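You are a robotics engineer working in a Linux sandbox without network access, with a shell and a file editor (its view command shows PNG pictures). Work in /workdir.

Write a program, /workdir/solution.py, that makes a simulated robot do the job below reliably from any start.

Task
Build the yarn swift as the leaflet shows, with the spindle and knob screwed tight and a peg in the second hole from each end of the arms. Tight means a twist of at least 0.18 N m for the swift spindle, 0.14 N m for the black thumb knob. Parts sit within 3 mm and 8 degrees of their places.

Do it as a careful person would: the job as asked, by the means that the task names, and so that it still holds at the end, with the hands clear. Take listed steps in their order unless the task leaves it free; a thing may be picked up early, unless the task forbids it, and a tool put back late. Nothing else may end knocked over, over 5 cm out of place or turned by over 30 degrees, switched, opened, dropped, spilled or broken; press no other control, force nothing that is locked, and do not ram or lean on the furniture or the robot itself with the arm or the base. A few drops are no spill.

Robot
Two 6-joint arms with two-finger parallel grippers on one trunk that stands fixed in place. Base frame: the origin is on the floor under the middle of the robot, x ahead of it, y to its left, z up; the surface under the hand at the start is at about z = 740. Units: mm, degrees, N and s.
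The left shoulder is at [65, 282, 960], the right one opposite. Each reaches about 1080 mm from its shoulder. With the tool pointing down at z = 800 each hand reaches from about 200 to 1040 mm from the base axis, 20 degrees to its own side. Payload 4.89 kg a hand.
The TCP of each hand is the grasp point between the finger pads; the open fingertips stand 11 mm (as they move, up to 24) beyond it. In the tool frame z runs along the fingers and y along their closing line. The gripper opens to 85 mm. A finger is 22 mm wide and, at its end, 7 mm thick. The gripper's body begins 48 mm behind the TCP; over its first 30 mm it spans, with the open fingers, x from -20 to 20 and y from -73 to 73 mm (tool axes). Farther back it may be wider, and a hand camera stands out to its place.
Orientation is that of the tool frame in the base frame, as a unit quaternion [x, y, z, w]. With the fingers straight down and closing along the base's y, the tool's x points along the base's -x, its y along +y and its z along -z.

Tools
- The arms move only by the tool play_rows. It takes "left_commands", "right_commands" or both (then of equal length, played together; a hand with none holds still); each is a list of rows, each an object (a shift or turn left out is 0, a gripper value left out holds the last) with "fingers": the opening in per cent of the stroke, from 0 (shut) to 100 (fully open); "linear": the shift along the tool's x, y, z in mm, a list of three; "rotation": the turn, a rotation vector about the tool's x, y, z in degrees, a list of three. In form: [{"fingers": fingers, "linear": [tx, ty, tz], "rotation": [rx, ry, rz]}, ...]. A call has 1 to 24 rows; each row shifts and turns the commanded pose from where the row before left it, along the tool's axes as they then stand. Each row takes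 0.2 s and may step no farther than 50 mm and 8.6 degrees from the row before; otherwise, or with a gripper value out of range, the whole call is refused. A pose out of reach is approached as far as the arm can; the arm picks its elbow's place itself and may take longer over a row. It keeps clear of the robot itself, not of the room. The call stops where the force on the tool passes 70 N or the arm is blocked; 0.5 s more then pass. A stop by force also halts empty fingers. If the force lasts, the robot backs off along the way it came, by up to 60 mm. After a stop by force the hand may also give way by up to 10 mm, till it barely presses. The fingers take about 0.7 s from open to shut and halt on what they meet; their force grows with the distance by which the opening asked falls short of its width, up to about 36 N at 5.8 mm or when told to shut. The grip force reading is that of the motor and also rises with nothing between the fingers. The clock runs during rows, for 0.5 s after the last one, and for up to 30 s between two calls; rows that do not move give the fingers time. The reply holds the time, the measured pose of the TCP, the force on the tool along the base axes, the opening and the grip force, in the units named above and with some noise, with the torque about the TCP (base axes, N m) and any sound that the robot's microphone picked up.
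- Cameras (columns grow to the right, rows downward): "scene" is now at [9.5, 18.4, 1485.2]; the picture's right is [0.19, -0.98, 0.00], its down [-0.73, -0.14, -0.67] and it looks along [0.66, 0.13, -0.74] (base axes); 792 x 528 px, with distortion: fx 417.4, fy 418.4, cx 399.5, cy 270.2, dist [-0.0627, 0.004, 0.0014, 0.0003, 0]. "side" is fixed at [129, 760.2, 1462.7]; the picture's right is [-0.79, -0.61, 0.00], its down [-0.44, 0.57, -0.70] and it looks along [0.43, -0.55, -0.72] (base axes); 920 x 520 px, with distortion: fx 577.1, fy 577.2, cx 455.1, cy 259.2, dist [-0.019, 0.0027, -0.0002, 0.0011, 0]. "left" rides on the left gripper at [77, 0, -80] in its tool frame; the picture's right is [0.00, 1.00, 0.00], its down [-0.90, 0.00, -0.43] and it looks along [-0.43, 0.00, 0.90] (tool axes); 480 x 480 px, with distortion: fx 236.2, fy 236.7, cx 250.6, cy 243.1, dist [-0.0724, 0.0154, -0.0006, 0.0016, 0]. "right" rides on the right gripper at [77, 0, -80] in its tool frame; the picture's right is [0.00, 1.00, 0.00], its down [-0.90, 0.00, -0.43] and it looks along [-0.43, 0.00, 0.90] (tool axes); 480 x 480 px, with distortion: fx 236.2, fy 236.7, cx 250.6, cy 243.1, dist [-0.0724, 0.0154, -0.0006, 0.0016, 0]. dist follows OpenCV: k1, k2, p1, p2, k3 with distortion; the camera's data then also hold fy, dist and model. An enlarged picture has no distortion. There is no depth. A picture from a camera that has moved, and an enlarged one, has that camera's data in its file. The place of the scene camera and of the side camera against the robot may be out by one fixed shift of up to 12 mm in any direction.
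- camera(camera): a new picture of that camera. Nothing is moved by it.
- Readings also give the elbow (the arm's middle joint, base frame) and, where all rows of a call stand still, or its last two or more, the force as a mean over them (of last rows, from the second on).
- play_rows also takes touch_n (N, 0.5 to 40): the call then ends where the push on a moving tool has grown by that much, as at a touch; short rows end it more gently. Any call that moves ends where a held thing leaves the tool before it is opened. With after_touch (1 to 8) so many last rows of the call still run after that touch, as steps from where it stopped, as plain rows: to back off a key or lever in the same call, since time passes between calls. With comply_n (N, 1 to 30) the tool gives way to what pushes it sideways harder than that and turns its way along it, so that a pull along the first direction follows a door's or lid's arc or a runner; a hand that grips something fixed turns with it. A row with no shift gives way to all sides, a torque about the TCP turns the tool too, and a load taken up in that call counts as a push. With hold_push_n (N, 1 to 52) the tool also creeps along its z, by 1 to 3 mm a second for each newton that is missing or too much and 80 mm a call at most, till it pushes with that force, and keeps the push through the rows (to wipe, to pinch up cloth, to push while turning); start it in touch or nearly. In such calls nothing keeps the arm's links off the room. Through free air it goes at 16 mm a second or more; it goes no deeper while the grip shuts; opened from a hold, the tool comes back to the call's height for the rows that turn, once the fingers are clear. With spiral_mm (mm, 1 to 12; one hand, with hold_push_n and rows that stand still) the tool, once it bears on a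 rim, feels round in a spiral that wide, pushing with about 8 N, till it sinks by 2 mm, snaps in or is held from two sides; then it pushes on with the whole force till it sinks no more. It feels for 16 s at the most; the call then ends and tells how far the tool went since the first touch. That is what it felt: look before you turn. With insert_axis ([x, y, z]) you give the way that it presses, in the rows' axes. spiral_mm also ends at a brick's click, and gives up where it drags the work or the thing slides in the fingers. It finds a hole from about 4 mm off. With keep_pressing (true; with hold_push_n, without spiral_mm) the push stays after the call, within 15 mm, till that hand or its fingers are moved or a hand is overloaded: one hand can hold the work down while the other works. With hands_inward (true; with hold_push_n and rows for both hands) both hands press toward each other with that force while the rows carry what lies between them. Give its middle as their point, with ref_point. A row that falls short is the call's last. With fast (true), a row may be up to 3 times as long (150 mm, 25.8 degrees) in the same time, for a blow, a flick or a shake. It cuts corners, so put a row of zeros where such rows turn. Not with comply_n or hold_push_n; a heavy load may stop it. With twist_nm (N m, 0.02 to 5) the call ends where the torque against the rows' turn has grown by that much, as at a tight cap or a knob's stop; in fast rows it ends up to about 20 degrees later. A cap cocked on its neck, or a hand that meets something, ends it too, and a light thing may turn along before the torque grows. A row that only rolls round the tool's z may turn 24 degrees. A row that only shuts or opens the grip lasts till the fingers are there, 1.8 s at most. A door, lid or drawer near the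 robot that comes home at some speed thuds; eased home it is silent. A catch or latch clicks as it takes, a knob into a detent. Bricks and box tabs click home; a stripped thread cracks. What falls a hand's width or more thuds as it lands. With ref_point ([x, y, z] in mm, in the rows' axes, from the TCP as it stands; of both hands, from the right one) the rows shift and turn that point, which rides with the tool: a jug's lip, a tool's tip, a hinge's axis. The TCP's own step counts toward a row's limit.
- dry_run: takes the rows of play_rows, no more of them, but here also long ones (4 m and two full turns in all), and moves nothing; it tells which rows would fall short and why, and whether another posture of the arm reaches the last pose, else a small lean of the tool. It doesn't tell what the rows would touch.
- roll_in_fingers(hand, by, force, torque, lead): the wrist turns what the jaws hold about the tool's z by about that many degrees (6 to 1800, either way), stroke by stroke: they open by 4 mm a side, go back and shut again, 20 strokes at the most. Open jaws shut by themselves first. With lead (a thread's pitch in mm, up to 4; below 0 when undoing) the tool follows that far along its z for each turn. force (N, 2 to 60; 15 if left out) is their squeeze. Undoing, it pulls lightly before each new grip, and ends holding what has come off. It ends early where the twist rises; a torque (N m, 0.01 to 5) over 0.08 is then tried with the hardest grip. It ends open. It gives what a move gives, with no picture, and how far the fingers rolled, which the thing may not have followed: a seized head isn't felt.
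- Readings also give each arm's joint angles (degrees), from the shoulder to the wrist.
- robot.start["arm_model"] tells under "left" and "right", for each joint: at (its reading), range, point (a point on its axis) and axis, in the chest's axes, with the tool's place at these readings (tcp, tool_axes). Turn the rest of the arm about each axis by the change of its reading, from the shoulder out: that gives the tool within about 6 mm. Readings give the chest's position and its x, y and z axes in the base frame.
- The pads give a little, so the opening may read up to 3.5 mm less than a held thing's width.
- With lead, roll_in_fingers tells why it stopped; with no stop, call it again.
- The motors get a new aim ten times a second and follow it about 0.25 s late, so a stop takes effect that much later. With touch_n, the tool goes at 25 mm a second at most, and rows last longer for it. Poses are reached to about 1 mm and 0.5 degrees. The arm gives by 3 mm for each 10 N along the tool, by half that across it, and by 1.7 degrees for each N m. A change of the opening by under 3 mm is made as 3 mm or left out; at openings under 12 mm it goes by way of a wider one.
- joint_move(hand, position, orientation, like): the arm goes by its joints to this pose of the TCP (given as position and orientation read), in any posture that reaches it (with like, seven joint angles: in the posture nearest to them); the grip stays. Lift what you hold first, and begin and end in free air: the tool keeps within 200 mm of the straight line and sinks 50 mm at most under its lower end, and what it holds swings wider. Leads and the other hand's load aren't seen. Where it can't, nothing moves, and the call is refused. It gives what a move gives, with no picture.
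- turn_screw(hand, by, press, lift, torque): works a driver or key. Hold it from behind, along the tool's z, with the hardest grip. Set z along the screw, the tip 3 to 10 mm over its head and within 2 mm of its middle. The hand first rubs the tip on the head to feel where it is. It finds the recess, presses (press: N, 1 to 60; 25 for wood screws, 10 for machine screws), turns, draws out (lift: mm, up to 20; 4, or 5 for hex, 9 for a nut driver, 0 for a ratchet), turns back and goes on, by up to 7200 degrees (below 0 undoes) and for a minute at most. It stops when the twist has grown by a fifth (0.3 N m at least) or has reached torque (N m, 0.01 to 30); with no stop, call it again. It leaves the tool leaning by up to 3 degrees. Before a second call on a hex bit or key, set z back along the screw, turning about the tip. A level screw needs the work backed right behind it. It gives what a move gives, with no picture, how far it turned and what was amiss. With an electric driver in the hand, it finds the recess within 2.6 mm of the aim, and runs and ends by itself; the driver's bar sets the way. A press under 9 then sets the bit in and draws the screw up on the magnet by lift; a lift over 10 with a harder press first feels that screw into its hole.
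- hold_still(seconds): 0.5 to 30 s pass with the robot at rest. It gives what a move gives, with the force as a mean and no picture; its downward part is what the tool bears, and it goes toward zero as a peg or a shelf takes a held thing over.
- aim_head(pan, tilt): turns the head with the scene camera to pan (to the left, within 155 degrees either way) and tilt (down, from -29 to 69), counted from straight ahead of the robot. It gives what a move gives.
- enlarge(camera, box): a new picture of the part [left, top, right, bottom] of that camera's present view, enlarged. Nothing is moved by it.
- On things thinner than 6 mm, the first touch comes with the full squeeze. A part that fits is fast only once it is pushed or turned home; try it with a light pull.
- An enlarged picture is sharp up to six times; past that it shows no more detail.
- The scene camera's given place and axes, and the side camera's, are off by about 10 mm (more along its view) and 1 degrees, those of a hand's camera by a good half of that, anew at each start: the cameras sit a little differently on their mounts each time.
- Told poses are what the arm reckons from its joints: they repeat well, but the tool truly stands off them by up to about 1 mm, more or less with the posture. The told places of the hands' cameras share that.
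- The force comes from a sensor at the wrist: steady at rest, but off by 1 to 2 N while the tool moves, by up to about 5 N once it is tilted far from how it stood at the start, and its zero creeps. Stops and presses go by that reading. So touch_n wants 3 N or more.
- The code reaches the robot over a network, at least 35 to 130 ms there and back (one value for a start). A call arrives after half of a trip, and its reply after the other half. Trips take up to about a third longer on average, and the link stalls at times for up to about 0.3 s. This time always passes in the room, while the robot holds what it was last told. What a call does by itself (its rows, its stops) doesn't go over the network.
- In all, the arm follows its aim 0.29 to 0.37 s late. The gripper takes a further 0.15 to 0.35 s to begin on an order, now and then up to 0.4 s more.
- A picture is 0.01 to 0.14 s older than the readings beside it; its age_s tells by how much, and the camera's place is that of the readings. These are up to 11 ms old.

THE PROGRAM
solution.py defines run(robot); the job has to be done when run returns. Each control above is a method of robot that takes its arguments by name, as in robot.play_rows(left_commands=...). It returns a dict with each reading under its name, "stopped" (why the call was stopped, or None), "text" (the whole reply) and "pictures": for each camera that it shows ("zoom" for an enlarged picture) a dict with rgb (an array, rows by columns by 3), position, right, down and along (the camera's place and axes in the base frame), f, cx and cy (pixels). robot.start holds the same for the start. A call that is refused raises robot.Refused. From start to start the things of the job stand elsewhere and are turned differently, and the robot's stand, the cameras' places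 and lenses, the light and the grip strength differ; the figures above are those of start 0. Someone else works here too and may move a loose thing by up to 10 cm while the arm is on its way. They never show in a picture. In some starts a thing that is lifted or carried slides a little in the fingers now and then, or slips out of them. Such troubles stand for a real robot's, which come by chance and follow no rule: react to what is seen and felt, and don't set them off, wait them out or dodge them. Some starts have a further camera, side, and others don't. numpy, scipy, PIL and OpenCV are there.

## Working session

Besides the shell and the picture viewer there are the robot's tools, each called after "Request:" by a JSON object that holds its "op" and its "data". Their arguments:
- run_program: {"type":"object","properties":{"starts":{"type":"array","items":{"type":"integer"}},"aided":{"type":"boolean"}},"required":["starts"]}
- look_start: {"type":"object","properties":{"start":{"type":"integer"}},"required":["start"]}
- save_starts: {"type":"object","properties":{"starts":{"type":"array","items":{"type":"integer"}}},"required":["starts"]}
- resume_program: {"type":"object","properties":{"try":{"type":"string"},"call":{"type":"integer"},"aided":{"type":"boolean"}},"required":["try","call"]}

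Start 0 reads:
t: 0.0
left_position: [607.1, 306.1, 1074.3]
left_orientation: [-0.002, 1.0, 0.0, 0.0]
left_contact_force: [0.0, 0.0, 0.0]
left_torque: [0.0, 0.0, 0.0]
left_width: 85.1
left_grip_force: 0.1
left_joint angles: [-2.1, 7.6, 0.0, 92.0, 99.5, 90.0, -2.0]
left_elbow: [115.9, 415.0, 1381.0]
right_position: [524.1, -198.8, 1025.2]
right_orientation: [-0.001, 1.0, 0.0, 0.001]
right_contact_force: [0.0, 0.0, 0.0]
right_torque: [0.0, 0.0, 0.0]
right_width: 85.1
right_grip_force: 0.0
right_joint angles: [10.4, 3.0, 0.0, 104.4, 107.5, 90.1, 10.3]
right_elbow: [80.0, -409.0, 1383.9]
chest position: [0.0, -0.2, 960.1]
chest axes: [[1.0, 0.0, 0.0], [0.0, 1.0, 0.0], [0.0, 0.0, 1.0]]
head pan, tilt: [10.9, 47.7]
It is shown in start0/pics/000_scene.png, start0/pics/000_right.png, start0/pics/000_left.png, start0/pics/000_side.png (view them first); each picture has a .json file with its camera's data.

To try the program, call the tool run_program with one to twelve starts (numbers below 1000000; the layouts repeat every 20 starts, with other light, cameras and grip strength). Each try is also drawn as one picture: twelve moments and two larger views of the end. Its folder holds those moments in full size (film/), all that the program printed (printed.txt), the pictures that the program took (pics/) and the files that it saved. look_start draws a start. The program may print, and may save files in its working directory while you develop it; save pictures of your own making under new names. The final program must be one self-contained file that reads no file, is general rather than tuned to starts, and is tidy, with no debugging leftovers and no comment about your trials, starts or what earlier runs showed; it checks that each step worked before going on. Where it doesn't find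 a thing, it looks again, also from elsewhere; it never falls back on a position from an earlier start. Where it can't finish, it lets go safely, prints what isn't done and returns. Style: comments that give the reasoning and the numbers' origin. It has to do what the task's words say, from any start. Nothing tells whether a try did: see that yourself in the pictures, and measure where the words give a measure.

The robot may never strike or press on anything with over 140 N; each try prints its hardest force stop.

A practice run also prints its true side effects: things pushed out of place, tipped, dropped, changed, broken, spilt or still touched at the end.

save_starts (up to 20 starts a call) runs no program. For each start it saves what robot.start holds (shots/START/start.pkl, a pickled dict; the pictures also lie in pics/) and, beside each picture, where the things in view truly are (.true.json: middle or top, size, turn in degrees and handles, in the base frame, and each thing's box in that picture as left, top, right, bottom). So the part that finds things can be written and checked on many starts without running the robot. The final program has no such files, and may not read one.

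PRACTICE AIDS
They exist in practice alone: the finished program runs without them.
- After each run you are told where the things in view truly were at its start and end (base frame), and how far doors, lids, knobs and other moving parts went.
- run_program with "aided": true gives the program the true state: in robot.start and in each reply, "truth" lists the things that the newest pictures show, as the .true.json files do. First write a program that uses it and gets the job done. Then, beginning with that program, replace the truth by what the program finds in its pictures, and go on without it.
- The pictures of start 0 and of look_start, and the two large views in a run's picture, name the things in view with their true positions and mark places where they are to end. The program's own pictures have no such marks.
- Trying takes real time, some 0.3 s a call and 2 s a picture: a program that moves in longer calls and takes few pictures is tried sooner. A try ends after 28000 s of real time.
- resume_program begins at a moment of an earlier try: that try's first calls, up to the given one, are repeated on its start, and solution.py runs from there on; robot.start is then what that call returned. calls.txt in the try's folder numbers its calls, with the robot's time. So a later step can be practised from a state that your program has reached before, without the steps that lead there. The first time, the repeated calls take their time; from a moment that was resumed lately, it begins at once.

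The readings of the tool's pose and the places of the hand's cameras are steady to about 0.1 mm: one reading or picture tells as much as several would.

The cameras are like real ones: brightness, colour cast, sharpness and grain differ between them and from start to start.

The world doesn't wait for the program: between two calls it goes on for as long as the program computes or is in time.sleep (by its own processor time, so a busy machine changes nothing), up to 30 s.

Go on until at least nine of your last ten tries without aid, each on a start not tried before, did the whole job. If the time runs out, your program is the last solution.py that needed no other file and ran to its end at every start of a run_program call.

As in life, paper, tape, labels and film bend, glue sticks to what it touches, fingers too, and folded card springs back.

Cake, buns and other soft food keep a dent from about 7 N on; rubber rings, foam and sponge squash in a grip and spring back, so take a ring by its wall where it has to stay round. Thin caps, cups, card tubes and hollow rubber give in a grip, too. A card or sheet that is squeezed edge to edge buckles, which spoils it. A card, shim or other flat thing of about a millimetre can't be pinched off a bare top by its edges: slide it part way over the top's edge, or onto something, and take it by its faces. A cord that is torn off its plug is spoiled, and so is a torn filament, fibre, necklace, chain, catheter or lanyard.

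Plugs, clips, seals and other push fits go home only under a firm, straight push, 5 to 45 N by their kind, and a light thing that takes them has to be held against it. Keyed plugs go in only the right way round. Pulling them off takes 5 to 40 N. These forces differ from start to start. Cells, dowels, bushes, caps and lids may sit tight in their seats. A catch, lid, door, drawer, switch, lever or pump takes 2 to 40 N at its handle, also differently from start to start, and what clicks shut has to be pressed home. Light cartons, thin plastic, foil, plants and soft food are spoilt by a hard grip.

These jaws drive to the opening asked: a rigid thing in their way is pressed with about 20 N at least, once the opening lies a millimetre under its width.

```bash
cd /workdir; ls -laR . | head -50; for f in start0/pics/*.json; do echo $f; cat $f; echo; done; nproc; free -g; python3 -V
```

```text
.:
total 16
drwxr-xr-x  4 agent agent 4096 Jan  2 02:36 .
drwxr-xr-x 22 root  root  4096 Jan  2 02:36 ..
drwxr-xr-x  2 agent agent 4096 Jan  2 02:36 pics
drwxr-xr-x  3 agent agent 4096 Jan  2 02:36 start0

./pics:
total 8
drwxr-xr-x 2 agent agent 4096 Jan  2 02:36 .
drwxr-xr-x 4 agent agent 4096 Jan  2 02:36 ..

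./start0:
total 12
drwxr-xr-x 3 agent agent 4096 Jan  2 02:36 .
drwxr-xr-x 4 agent agent 4096 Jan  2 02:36 ..
drwxr-xr-x 2 agent agent 4096 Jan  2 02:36 pics

./start0/pics:
total 1884
drwxr-xr-x 2 agent agent   4096 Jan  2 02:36 .
drwxr-xr-x 3 agent agent   4096 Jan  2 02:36 ..
-rw-r--r-- 1 agent agent    272 Jan  1  1970 000_left.json
-rw-r--r-- 1 agent agent 290058 Jan  1  1970 000_left.png
-rw-r--r-- 1 agent agent    272 Jan  1  1970 000_right.json
-rw-r--r-- 1 agent agent 307895 Jan  1  1970 000_right.png
-rw-r--r-- 1 agent agent    267 Jan  1  1970 000_scene.json
-rw-r--r-- 1 agent agent 626303 Jan  1  1970 000_scene.png
-rw-r--r-- 1 agent agent    272 Jan  1  1970 000_side.json
-rw-r--r-- 1 agent agent 673055 Jan  1  1970 000_side.png
start0/pics/000_left.json
{"position": [529.4, 305.2, 1154.6], "right": [-0.0022, 1.0, 0.0005], "down": [0.9039, 0.0018, 0.4279], "along": [0.4279, 0.0015, -0.9039], "f": 236.2, "cx": 250.6, "cy": 243.1, "fy": 236.7, "dist": [-0.0724, 0.0154, -0.0006, 0.0016, 0], "model": "radial", "age_s": 0.042}
start0/pics/000_right.json
{"position": [447.2, -199.2, 1105.4], "right": [-0.0002, 1.0, 0.0005], "down": [0.9027, 0.0001, 0.4302], "along": [0.4302, 0.0005, -0.9027], "f": 236.2, "cx": 250.6, "cy": 243.1, "fy": 236.7, "dist": [-0.0724, 0.0154, -0.0006, 0.0016, 0], "model": "radial", "age_s": 0.04}
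start0/pics/000_scene.json
{"position": [9.5, 18.4, 1485.2], "right": [0.1897, -0.9818, 0.0], "down": [-0.7266, -0.1404, -0.6726], "along": [0.6604, 0.1276, -0.74], "f": 417.4, "cx": 399.5, "cy": 270.2, "fy": 418.4, "dist": [-0.0627, 0.004, 0.0014, 0.0003, 0], "model": "radial", "age_s": 0.05}
start0/pics/000_side.json
{"position": [129.0, 760.2, 1462.7], "right": [-0.7916, -0.611, 0.0], "down": [-0.4384, 0.5679, -0.6966], "along": [0.4257, -0.5515, -0.7174], "f": 577.1, "cx": 455.1, "cy": 259.2, "fy": 577.2, "dist": [-0.019, 0.0027, -0.0002, 0.0011, 0], "model": "radial", "age_s": 0.1}
2
               total        used        free      shared  buff/cache   available
Mem:               3           0           3           0           0           3
Swap:              0           0           0
Python 3.13.15
```

View /workdir/start0/pics/000_scene.png

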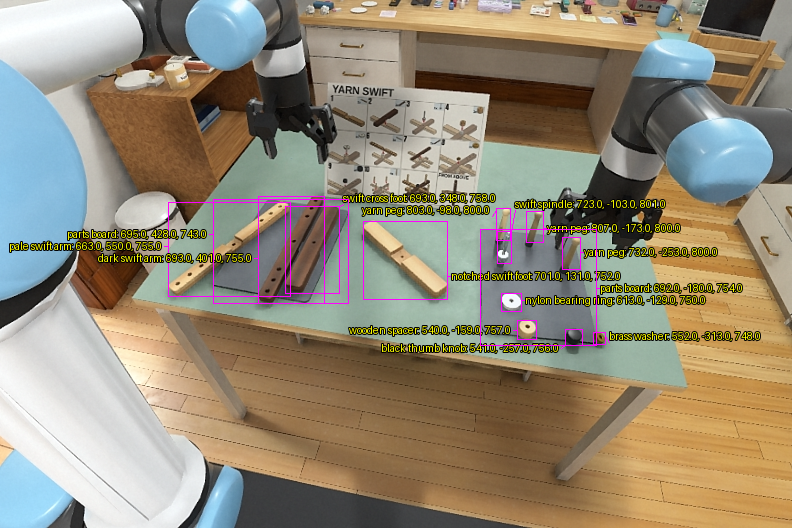

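View /workdir/start0/pics/000_right.png

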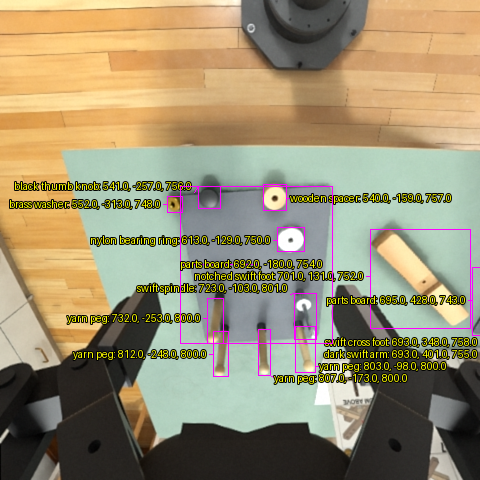

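View /workdir/start0/pics/000_left.png

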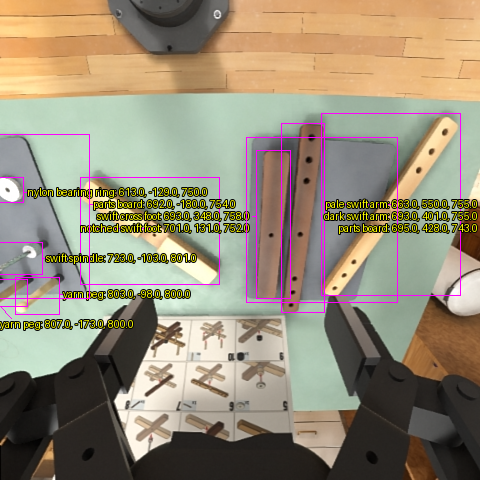

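View /workdir/start0/pics/000_side.png

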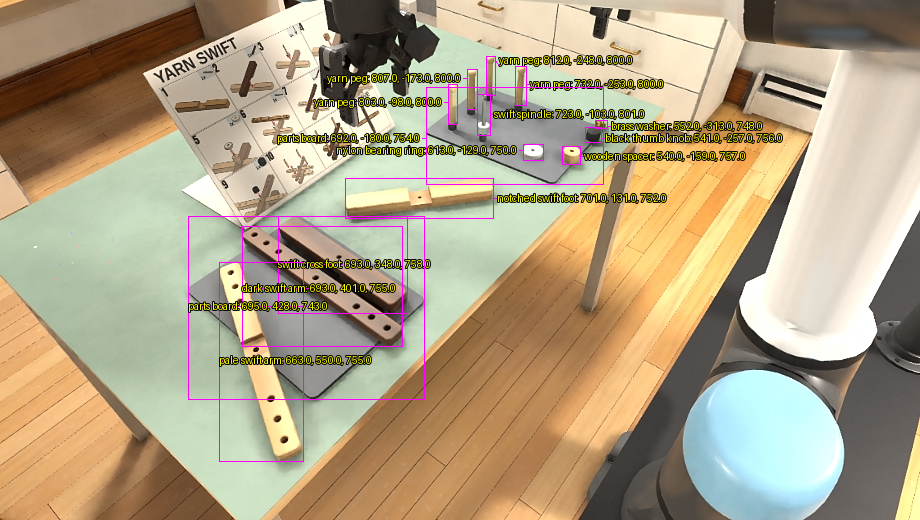

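Request:
{"op": "save_starts", "data": {"starts": [0,1,2,3,4,5,6,7,8,9,10,11,12,13,14,15,16,17,18,19]}}

```text
shots/0: start.pkl, pics/000_scene.true.json, pics/000_right.true.json, pics/000_left.true.json, pics/000_side.true.json
shots/1: start.pkl, pics/000_scene.true.json, pics/000_right.true.json, pics/000_left.true.json, pics/000_side.true.json
shots/2: start.pkl, pics/000_scene.true.json, pics/000_right.true.json, pics/000_left.true.json, pics/000_side.true.json
shots/3: start.pkl, pics/000_scene.true.json, pics/000_right.true.json, pics/000_left.true.json, pics/000_side.true.json
shots/4: start.pkl, pics/000_scene.true.json, pics/000_right.true.json, pics/000_left.true.json, pics/000_side.true.json
shots/5: start.pkl, pics/000_scene.true.json, pics/000_right.true.json, pics/000_left.true.json, pics/000_side.true.json
shots/6: start.pkl, pics/000_scene.true.json, pics/000_right.true.json, pics/000_left.true.json, pics/000_side.true.json
shots/7: start.pkl, pics/000_scene.true.json, pics/000_right.true.json, pics/000_left.true.json, pics/000_side.true.json
shots/8: start.pkl, pics/000_scene.true.json, pics/000_right.true.json, pics/000_left.true.json, pics/000_side.true.json
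shots/9: start.pkl, pics/000_scene.true.json, pics/000_right.true.json, pics/000_left.true.json, pics/000_side.true.json
shots/10: start.pkl, pics/000_scene.true.json, pics/000_right.true.json, pics/000_left.true.json, pics/000_side.true.json
shots/11: start.pkl, pics/000_scene.true.json, pics/000_right.true.json, pics/000_left.true.json, pics/000_side.true.json
shots/12: start.pkl, pics/000_scene.true.json, pics/000_right.true.json, pics/000_left.true.json, pics/000_side.true.json
shots/13: start.pkl, pics/000_scene.true.json, pics/000_right.true.json, pics/000_left.true.json, pics/000_side.true.json
shots/14: start.pkl, pics/000_scene.true.json, pics/000_right.true.json, pics/000_left.true.json, pics/000_side.true.json
shots/15: start.pkl, pics/000_scene.true.json, pics/000_right.true.json, pics/000_left.true.json, pics/000_side.true.json
shots/16: start.pkl, pics/000_scene.true.json, pics/000_right.true.json, pics/000_left.true.json, pics/000_side.true.json
shots/17: start.pkl, pics/000_scene.true.json, pics/000_right.true.json, pics/000_left.true.json, pics/000_side.true.json
shots/18: start.pkl, pics/000_scene.true.json, pics/000_right.true.json, pics/000_left.true.json, pics/000_side.true.json
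shots/19: start.pkl, pics/000_scene.true.json, pics/000_right.true.json, pics/000_left.true.json, pics/000_side.true.json
```

```bash
cd /workdir; ls shots shots/0 shots/0/pics; cat shots/0/pics/*scene*.true.json; python3 -c "
import pickle
d=pickle.load(open('shots/0/start.pkl','rb'))
for k,v in d.items():
    if k=='pictures':
        for c,p in v.items(): print(c,{a:(b if a!='rgb' else b.shape) for a,b in p.items()})
    else: print(k,':',v)
"
```

```text
shots:
0
1
10
11
12
13
14
15
16
17
18
19
2
3
4
5
6
7
8
9

shots/0:
pics
start.pkl

shots/0/pics:
000_left.json
000_left.png
000_left.true.json
000_right.json
000_right.png
000_right.true.json
000_scene.json
000_scene.png
000_scene.true.json
000_side.json
000_side.png
000_side.true.json
{"time_s": 0.0, "things": [{"name": "notched swift foot", "centre": [701.0, 131.0, 752.0], "size": [280.0, 40.0, 24.0], "yaw": 49.0, "tilt": 0, "foot_top_z": [740.0, 764.0], "box": [363, 221, 447, 299]}, {"name": "swift cross foot", "centre": [693.0, 348.0, 758.0], "size": [280.0, 40.0, 24.0], "yaw": -2.0, "tilt": 0, "foot_top_z": [746.0, 770.0], "box": [285, 206, 339, 293]}, {"name": "wooden spacer", "centre": [540.0, -159.0, 757.0], "size": [34.0, 34.0, 22.0], "yaw": -29.0, "tilt": 0, "foot_top_z": [746.0, 768.0], "box": [517, 320, 536, 339]}, {"name": "nylon bearing ring", "centre": [613.0, -129.0, 750.0], "size": [42.0, 42.0, 9.0], "yaw": -13.0, "tilt": 0, "foot_top_z": [746.0, 755.0], "box": [501, 293, 521, 311]}, {"name": "brass washer", "centre": [552.0, -313.0, 748.0], "size": [24.0, 24.0, 9.0], "yaw": -84.0, "tilt": 23, "foot_top_z": [739.0, 758.0], "box": [593, 332, 605, 344]}, {"name": "pale swift arm", "centre": [663.0, 550.0, 755.0], "size": [360.0, 34.0, 18.0], "yaw": -25.0, "tilt": 4, "foot_top_z": [740.0, 770.0], "box":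 [168, 202, 290, 296]}, {"name": "dark swift arm", "centre": [693.0, 401.0, 755.0], "size": [360.0, 34.0, 18.0], "yaw": 179.0, "tilt": 0, "foot_top_z": [746.0, 764.0], "box": [258, 196, 324, 303]}, {"name": "yarn peg", "centre": [803.0, -98.0, 800.0], "size": [18.0, 18.0, 106.0], "yaw": -86.0, "tilt": 0, "foot_top_z": [747.0, 853.0], "box": [496, 208, 510, 240]}, {"name": "yarn peg", "centre": [807.0, -173.0, 800.0], "size": [18.0, 18.0, 106.0], "yaw": -86.0, "tilt": 0, "foot_top_z": [747.0, 853.0], "box": [526, 211, 543, 242]}, {"name": "yarn peg", "centre": [812.0, -248.0, 800.0], "size": [18.0, 18.0, 106.0], "yaw": -86.0, "tilt": 0, "foot_top_z": [747.0, 853.0]}, {"name": "yarn peg", "centre": [732.0, -253.0, 800.0], "size": [18.0, 18.0, 106.0], "yaw": -86.0, "tilt": 0, "foot_top_z": [747.0, 853.0], "box": [562, 237, 580, 269]}, {"name": "swift spindle", "centre": [723.0, -103.0, 801.0], "size": [26.0, 26.0, 108.0], "yaw": -86.0, "tilt": 0, "foot_top_z": [747.0, 855.0], "box": [497, 231, 511, 263]}, {"name": "black thumb knob", "centre": [541.0, -257.0, 756.0], "size": [30.0, 30.0, 20.0], "yaw": 25.0, "tilt": 0, "foot_top_z": [746.0, 766.0], "box": [565, 329, 582, 345]}, {"name": "parts board", "centre": [692.0, -180.0, 754.0], "size": [240.0, 320.0, 29.0], "yaw": -86.0, "tilt": 0, "foot_top_z": [740.0, 769.0], "box": [480, 229, 596, 345]}, {"name": "parts board", "centre": [695.0, 428.0, 743.0], "size": [240.0, 320.0, 6.0], "yaw": -92.0, "tilt": 0, "foot_top_z": [740.0, 746.0], "box": [213, 199, 348, 303]}]}stopped : None
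text : t: 0.0
left_position: [607.1, 306.1, 1074.3]
left_orientation: [-0.002, 1.0, 0.0, 0.0]
left_contact_force: [0.0, 0.0, 0.0]
left_torque: [0.0, 0.0, 0.0]
left_width: 85.1
left_grip_force: 0.1
left_joint angles: [-2.1, 7.6, 0.0, 92.0, 99.5, 90.0, -2.0]
left_elbow: [115.9, 415.0, 1381.0]
right_position: [524.1, -198.8, 1025.2]
right_orientation: [-0.001, 1.0, 0.0, 0.001]
right_contact_force: [0.0, 0.0, 0.0]
right_torque: [0.0, 0.0, 0.0]
right_width: 85.1
right_grip_force: 0.0
right_joint angles: [10.4, 3.0, 0.0, 104.4, 107.5, 90.1, 10.3]
right_elbow: [80.0, -409.0, 1383.9]
chest position: [0.0, -0.2, 960.1]
chest axes: [[1.0, 0.0, 0.0], [0.0, 1.0, 0.0], [0.0, 0.0, 1.0]]
head pan, tilt: [10.9, 47.7]
t : 0.0
left_position : [607.1, 306.1, 1074.3]
left_orientation : [-0.002, 1.0, 0.0, 0.0]
left_contact_force : [0.0, 0.0, 0.0]
left_torque : [0.0, 0.0, 0.0]
left_width : 85.1
left_grip_force : 0.1
left_joint angles : [-2.1, 7.6, 0.0, 92.0, 99.5, 90.0, -2.0]
left_elbow : [115.9, 415.0, 1381.0]
right_position : [524.1, -198.8, 1025.2]
right_orientation : [-0.001, 1.0, 0.0, 0.001]
right_contact_force : [0.0, 0.0, 0.0]
right_torque : [0.0, 0.0, 0.0]
right_width : 85.1
right_grip_force : 0.0
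right_joint angles : [10.4, 3.0, 0.0, 104.4, 107.5, 90.1, 10.3]
right_elbow : [80.0, -409.0, 1383.9]
chest position : [0.0, -0.2, 960.1]
chest axes : [[1.0, 0.0, 0.0], [0.0, 1.0, 0.0], [0.0, 0.0, 1.0]]
head pan, tilt : [10.9, 47.7]
scene {'position': array([   9.5,   18.4, 1485.2]), 'right': array([ 0.1897, -0.9818,  0.    ]), 'down': array([-0.7266, -0.1404, -0.6726]), 'along': array([ 0.6604,  0.1276, -0.74  ]), 'f': 417.4, 'cx': 399.5, 'cy': 270.2, 'fy': 418.4, 'dist': array([-0.0627,  0.004 ,  0.0014,  0.0003,  0.    ]), 'model': 'radial', 'age_s': 0.05, 'rgb': (528, 792, 3)}
right {'position': array([ 447.2, -199.2, 1105.4]), 'right': array([-2.e-04,  1.e+00,  5.e-04]), 'down': array([9.027e-01, 1.000e-04, 4.302e-01]), 'along': array([ 4.302e-01,  5.000e-04, -9.027e-01]), 'f': 236.2, 'cx': 250.6, 'cy': 243.1, 'fy': 236.7, 'dist': array([-0.0724,  0.0154, -0.0006,  0.0016,  0.    ]), 'model': 'radial', 'age_s': 0.04, 'rgb': (480, 480, 3)}
left {'position': array([ 529.4,  305.2, 1154.6]), 'right': array([-2.2e-03,  1.0e+00,  5.0e-04]), 'down': array([0.9039, 0.0018, 0.4279]), 'along': array([ 0.4279,  0.0015, -0.9039]), 'f': 236.2, 'cx': 250.6, 'cy': 243.1, 'fy': 236.7, 'dist': array([-0.0724,  0.0154, -0.0006,  0.0016,  0.    ]), 'model': 'radial', 'age_s': 0.042, 'rgb': (480, 480, 3)}
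side {'position': array([ 129. ,  760.2, 1462.7]), 'right': array([-0.7916, -0.611 ,  0.    ]), 'down': array([-0.4384,  0.5679, -0.6966]), 'along': array([ 0.4257, -0.5515, -0.7174]), 'f': 577.1, 'cx': 455.1, 'cy': 259.2, 'fy': 577.2, 'dist': array([-0.019 ,  0.0027, -0.0002,  0.0011,  0.    ]), 'model': 'radial', 'age_s': 0.1, 'rgb': (520, 920, 3)}
arm_model : {'left': {'at': [-2.13, 7.58, 0.0, 91.96, 99.5, 89.96, -1.96], 'range': [[-170.0, 170.0], [-95.0, 112.0], [0.0, 0.0], [2.0, 164.0], [-66.0, 273.0], [-170.0, 170.0], [-175.0, 175.0]], 'point': [[60.0, 420.0, 0.0], [65.1, 282.1, 0.0], [65.1, 282.1, 0.0], [116.3, 415.1, 421.3], [502.6, 429.5, 356.3], [507.3, 302.5, 356.3], [607.2, 306.2, 256.2]], 'axis': [[0.0, 0.0, -1.0], [-0.0372, 0.9993, 0.0], [0.0, 0.0, 0.0], [-0.0372, 0.9993, 0.0], [0.0372, -0.9993, 0.0], [0.9993, 0.0372, -0.0007], [0.0007, 0.0008, 1.0]], 'slides': [False, False, False, False, False, False, False], 'tcp': [607.1, 306.1, 114.2], 'tool_axes': [[-1.0, -0.003, 0.0007], [-0.003, 1.0, -0.0008], [-0.0007, -0.0008, -1.0]]}, 'right': {'at': [10.39, 2.98, 0.0, 104.43, 107.5, 90.05, 10.34], 'range': [[-170.0, 170.0], [-95.0, 112.0], [0.0, 0.0], [2.0, 164.0], [-66.0, 273.0], [-170.0, 170.0], [-175.0, 175.0]], 'point': [[60.0, -420.0, 0.0], [35.1, -284.3, 0.0], [35.1, -284.3, 0.0], [80.4, -409.1, 424.4], [448.4, -341.7, 307.2], [425.4, -216.7, 307.2], [524.0, -198.8, 207.3]], 'axis': [[0.0, 0.0, 1.0], [-0.1804, 0.9836, 0.0], [0.0, 0.0, 0.0], [-0.1804, 0.9836, 0.0], [0.1804, -0.9836, 0.0], [-0.9836, -0.1804, -0.0016], [0.0017, -0.0006, -1.0]], 'slides': [False, False, False, False, False, False, False], 'tcp': [524.2, -198.8, 65.3], 'tool_axes': [[-1.0, -0.0009, -0.0017], [-0.0009, 1.0, -0.0006], [0.0017, -0.0006, -1.0]]}}
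```

```bash
cd /workdir; cat > /tmp/t.py <<'E'
import json,glob,pickle
for s in range(20):
    d=pickle.load(open(f'shots/{s}/start.pkl','rb'))
    print('== start',s,list(d['pictures']),'L',d['left_position'],d['left_orientation'],'R',d['right_position'],d['right_orientation'],d['head pan, tilt'],d['chest position'])
    seen={}
    for f in glob.glob(f'shots/{s}/pics/*.true.json'):
        for t in json.load(open(f))['things']:
            seen[(t['name'],tuple(t['centre']))]=t
    for k in sorted(seen):
        t=seen[k]
        print('  ',t['name'],[int(c) for c in t['centre']],[int(c) for c in t['size']],'yaw',t['yaw'],'tilt',t['tilt'],t['foot_top_z'])
E
python3 /tmp/t.py > /tmp/all.txt; head -100 /tmp/all.txt
```

```text
== start 0 ['scene', 'right', 'left', 'side'] L [607.1, 306.1, 1074.3] [-0.002, 1.0, 0.0, 0.0] R [524.1, -198.8, 1025.2] [-0.001, 1.0, 0.0, 0.001] [10.9, 47.7] [0.0, -0.2, 960.1]
   black thumb knob [541, -257, 756] [30, 30, 20] yaw 25.0 tilt 0 [746.0, 766.0]
   brass washer [552, -313, 748] [24, 24, 9] yaw -84.0 tilt 23 [739.0, 758.0]
   dark swift arm [693, 401, 755] [360, 34, 18] yaw 179.0 tilt 0 [746.0, 764.0]
   notched swift foot [701, 131, 752] [280, 40, 24] yaw 49.0 tilt 0 [740.0, 764.0]
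   nylon bearing ring [613, -129, 750] [42, 42, 9] yaw -13.0 tilt 0 [746.0, 755.0]
   pale swift arm [663, 550, 755] [360, 34, 18] yaw -25.0 tilt 4 [740.0, 770.0]
   parts board [692, -180, 754] [240, 320, 29] yaw -86.0 tilt 0 [740.0, 769.0]
   parts board [695, 428, 743] [240, 320, 6] yaw -92.0 tilt 0 [740.0, 746.0]
   swift cross foot [693, 348, 758] [280, 40, 24] yaw -2.0 tilt 0 [746.0, 770.0]
   swift spindle [723, -103, 801] [26, 26, 108] yaw -86.0 tilt 0 [747.0, 855.0]
   wooden spacer [540, -159, 757] [34, 34, 22] yaw -29.0 tilt 0 [746.0, 768.0]
   yarn peg [732, -253, 800] [18, 18, 106] yaw -86.0 tilt 0 [747.0, 853.0]
   yarn peg [803, -98, 800] [18, 18, 106] yaw -86.0 tilt 0 [747.0, 853.0]
   yarn peg [807, -173, 800] [18, 18, 106] yaw -86.0 tilt 0 [747.0, 853.0]
   yarn peg [812, -248, 800] [18, 18, 106] yaw -86.0 tilt 0 [747.0, 853.0]
== start 1 ['scene', 'right', 'left', 'side'] L [654.9, 191.1, 1001.4] [0.001, 1.0, -0.001, 0.0] R [658.4, -384.6, 1039.3] [0.0, 1.0, 0.0, 0.001] [5.8, 51.7] [-0.0, -0.0, 960.1]
   black thumb knob [440, -289, 756] [30, 30, 20] yaw 107.0 tilt 0 [746.0, 766.0]
   brass washer [519, -264, 750] [24, 24, 9] yaw 104.0 tilt 0 [746.0, 755.0]
   dark swift arm [600, 437, 755] [360, 34, 18] yaw -2.0 tilt 0 [746.0, 764.0]
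   leaflet [929, 280, 873] [420, 193, 265] yaw -97.0 tilt 0 [740.0, 1005.0]
   notched swift foot [605, 15, 752] [280, 40, 24] yaw 178.0 tilt 0 [740.0, 764.0]
   nylon bearing ring [432, -114, 750] [42, 42, 9] yaw -121.0 tilt 15 [738.0, 762.0]
   pale swift arm [603, 517, 755] [360, 34, 18] yaw -2.0 tilt 0 [746.0, 764.0]
   parts board [595, -200, 754] [240, 320, 29] yaw -89.0 tilt 0 [740.0, 769.0]
   parts board [600, 437, 743] [240, 320, 6] yaw -92.0 tilt 0 [740.0, 746.0]
   swift cross foot [599, 310, 757] [280, 40, 24] yaw 174.0 tilt 10 [740.0, 774.0]
   swift spindle [630, -125, 801] [26, 26, 108] yaw -89.0 tilt 0 [747.0, 855.0]
   wooden spacer [548, -101, 757] [34, 34, 22] yaw -37.0 tilt 0 [746.0, 768.0]
   yarn peg [631, -275, 800] [18, 18, 106] yaw -89.0 tilt 0 [747.0, 853.0]
   yarn peg [710, -199, 800] [18, 18, 106] yaw -89.0 tilt 0 [747.0, 853.0]
   yarn peg [710, -124, 800] [18, 18, 106] yaw -89.0 tilt 0 [747.0, 853.0]
   yarn peg [711, -274, 800] [18, 18, 106] yaw -89.0 tilt 0 [747.0, 853.0]
== start 2 ['scene', 'right', 'left', 'side'] L [623.4, 264.4, 1057.2] [0.0, 1.0, 0.0, 0.0] R [518.8, -212.7, 1067.5] [-0.001, 1.0, 0.0, 0.0] [12.3, 50.7] [0.1, -0.1, 960.0]
   black thumb knob [520, -285, 754] [30, 30, 20] yaw -168.0 tilt 17 [739.0, 768.0]
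   brass washer [499, -87, 750] [24, 24, 9] yaw -78.0 tilt 0 [746.0, 755.0]
   dark swift arm [627, 509, 755] [360, 34, 18] yaw -8.0 tilt 0 [746.0, 764.0]
   leaflet [969, 258, 873] [420, 193, 265] yaw -80.0 tilt 0 [740.0, 1005.0]
   notched swift foot [676, 159, 752] [280, 40, 24] yaw -84.0 tilt 0 [740.0, 764.0]
   nylon bearing ring [498, -193, 750] [42, 42, 9] yaw -27.0 tilt 0 [746.0, 755.0]
   pale swift arm [638, 588, 755] [360, 34, 18] yaw -8.0 tilt 0 [746.0, 764.0]
   parts board [627, 509, 743] [240, 320, 6] yaw -98.0 tilt 0 [740.0, 746.0]
   parts board [641, -142, 754] [240, 320, 29] yaw -83.0 tilt 0 [740.0, 769.0]
   swift cross foot [616, 430, 758] [280, 40, 24] yaw -8.0 tilt 0 [746.0, 770.0]
   swift spindle [667, -63, 801] [26, 26, 108] yaw -83.0 tilt 0 [747.0, 855.0]
   wooden spacer [613, -92, 757] [34, 34, 22] yaw -7.0 tilt 0 [746.0, 768.0]
   yarn peg [685, -212, 800] [18, 18, 106] yaw -83.0 tilt 0 [747.0, 853.0]
   yarn peg [746, -54, 800] [18, 18, 106] yaw -83.0 tilt 0 [747.0, 853.0]
   yarn peg [756, -128, 800] [18, 18, 106] yaw -83.0 tilt 0 [747.0, 853.0]
   yarn peg [765, -202, 800] [18, 18, 106] yaw -83.0 tilt 0 [747.0, 853.0]
== start 3 ['scene', 'right', 'left', 'side'] L [611.6, 289.1, 1077.7] [0.0, 1.0, 0.0, 0.0] R [570.6, -223.2, 1056.9] [0.0, 1.0, 0.0, 0.0] [15.8, 53.0] [0.0, -0.0, 960.0]
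   black thumb knob [433, -292, 750] [30, 30, 20] yaw -13.0 tilt 0 [740.0, 760.0]
   brass washer [399, -214, 750] [24, 24, 9] yaw -159.0 tilt 0 [746.0, 755.0]
   dark swift arm [528, 494, 755] [360, 34, 18] yaw 3.0 tilt 0 [746.0, 764.0]
   leaflet [869, 239, 873] [420, 193, 265] yaw -89.0 tilt 0 [740.0, 1005.0]
   notched swift foot [565, 173, 752] [280, 40, 24] yaw -32.0 tilt 0 [740.0, 764.0]
   nylon bearing ring [382, -31, 750] [42, 42, 9] yaw -104.0 tilt 0 [746.0, 755.0]
   pale swift arm [524, 574, 755] [360, 34, 18] yaw 3.0 tilt 0 [746.0, 764.0]
   parts board [528, 494, 743] [240, 320, 6] yaw -87.0 tilt 0 [740.0, 746.0]
   parts board [544, -124, 754] [240, 320, 29] yaw -86.0 tilt 0 [740.0, 769.0]
   swift cross foot [531, 414, 758] [280, 40, 24] yaw 3.0 tilt 0 [746.0, 770.0]
   swift spindle [573, -47, 801] [26, 26, 108] yaw -86.0 tilt 0 [747.0, 855.0]
   wooden spacer [509, -174, 757] [34, 34, 22] yaw 109.0 tilt 0 [746.0, 768.0]
   yarn peg [584, -196, 800] [18, 18, 106] yaw -86.0 tilt 0 [747.0, 853.0]
   yarn peg [653, -41, 800] [18, 18, 106] yaw -86.0 tilt 0 [747.0, 853.0]
   yarn peg [658, -115, 800] [18, 18, 106] yaw -86.0 tilt 0 [747.0, 853.0]
   yarn peg [664, -190, 800] [18, 18, 106] yaw -86.0 tilt 0 [747.0, 853.0]
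== start 4 ['scene', 'right', 'left', 'side'] L [556.7, 64.9, 1029.5] [0.0, 1.0, 0.0, 0.0] R [489.9, -344.3, 1039.5] [0.0, 1.0, 0.0, 0.001] [4.1, 54.3] [-0.1, 0.1, 960.1]
   black thumb knob [389, -401, 756] [30, 30, 20] yaw -137.0 tilt 0 [746.0, 766.0]
   brass washer [517, -267, 750] [24, 24, 9] yaw 63.0 tilt 0 [746.0, 755.0]
   dark swift arm [529, 298, 755] [360, 34, 18] yaw -15.0 tilt 0 [746.0, 764.0]
   leaflet [865, 72, 873] [420, 193, 265] yaw -83.0 tilt 0 [740.0, 1005.0]
   notched swift foot [577, 71, 752] [280, 40, 24] yaw -180.0 tilt 0 [740.0, 764.0]
   nylon bearing ring [390, -301, 750] [42, 42, 9] yaw 23.0 tilt 0 [746.0, 755.0]
   pale swift arm [549, 375, 755] [360, 34, 18] yaw -15.0 tilt 0 [746.0, 764.0]
   parts board [525, -332, 754] [240, 320, 29] yaw -99.0 tilt 0 [740.0, 769.0]
   parts board [529, 298, 743] [240, 320, 6] yaw -105.0 tilt 0 [740.0, 746.0]
   swift cross foot [508, 221, 758] [280, 40, 24] yaw -15.0 tilt 0 [746.0, 770.0]
   swift spindle [572, -264, 801] [26, 26, 108] yaw -99.0 tilt 0 [747.0, 855.0]
   wooden spacer [471, -400, 757] [34, 34, 22] yaw 170.0 tilt 0 [746.0, 768.0]
   yarn peg [547, -412, 800] [18, 18, 106] yaw -99.0 tilt 0 [747.0, 853.0]
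   yarn peg [626, -425, 800] [18, 18, 106] yaw -99.0 tilt 0 [747.0, 853.0]
   yarn peg [639, -351, 800] [18, 18, 106] yaw -99.0 tilt 0 [747.0, 853.0]
   yarn peg [651, -277, 800] [18, 18, 106] yaw -99.0 tilt 0 [747.0, 853.0]
== start 5 ['scene', 'right', 'left', 'side'] L [658.0, 358.9, 996.5] [0.0, 1.0, 0.001, 0.001] R [512.1, -229.6, 1077.2] [0.001, 1.0, 0.0, 0.001] [7.0, 50.9] [0.1, 0.1, 960.0]
   black thumb knob [484, -275, 756] [30, 30, 20] yaw 170.0 tilt 0 [746.0, 766.0]
   brass washer [689, -334, 744] [24, 24, 9] yaw 40.0 tilt 0 [740.0, 749.0]
   dark swift arm [595, 440, 755] [360, 34, 18] yaw 0.0 tilt 0 [746.0, 764.0]
   leaflet [911, 191, 873] [420, 193, 265] yaw -91.0 tilt 0 [740.0, 1005.0]
   notched swift foot [617, 134, 752] [280, 40, 24] yaw 81.0 tilt 0 [740.0, 764.0]
   nylon bearing ring [460, -70, 750] [42, 42, 9] yaw -19.0 tilt 16 [738.0, 762.0]
   pale swift arm [595, 520, 755] [360, 34, 18] yaw 0.0 tilt 0 [746.0, 764.0]
   parts board [595, -180, 754] [240, 320, 29] yaw -85.0 tilt 0 [740.0, 769.0]
   parts board [595, 440, 743] [240, 320, 6] yaw -90.0 tilt 0 [740.0, 746.0]
   swift cross foot [595, 360, 758] [280, 40, 24] yaw 0.0 tilt 0 [746.0, 770.0]
   swift spindle [624, -103, 801] [26, 26, 108] yaw -85.0 tilt 0 [747.0, 855.0]
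   wooden spacer [532, -150, 757] [34, 34, 22] yaw 73.0 tilt 0 [746.0, 768.0]
   yarn peg [636, -252, 800] [18, 18, 106] yaw -85.0 tilt 0 [747.0, 853.0]
   yarn peg [704, -96, 800] [18, 18, 106] yaw -85.0 tilt 0 [747.0, 853.0]
   yarn peg [710, -171, 800] [18, 18, 106] yaw -85.0 tilt 0 [747.0, 853.0]
```

```bash
cd /workdir; cat > /tmp/m.py <<'E'
from PIL import Image
for k in range(2):
    W=Image.new('RGB',(4*500,3*330))
    for i in range(10):
        s=k*10+i
        im=Image.open(f'shots/{s}/pics/000_scene.png').resize((500,330))
        W.paste(im,((i%4)*500,(i//4)*330))
    W.save(f'/tmp/scenes{k}.png')
E
python3 /tmp/m.py
```

```text
(no output)
```

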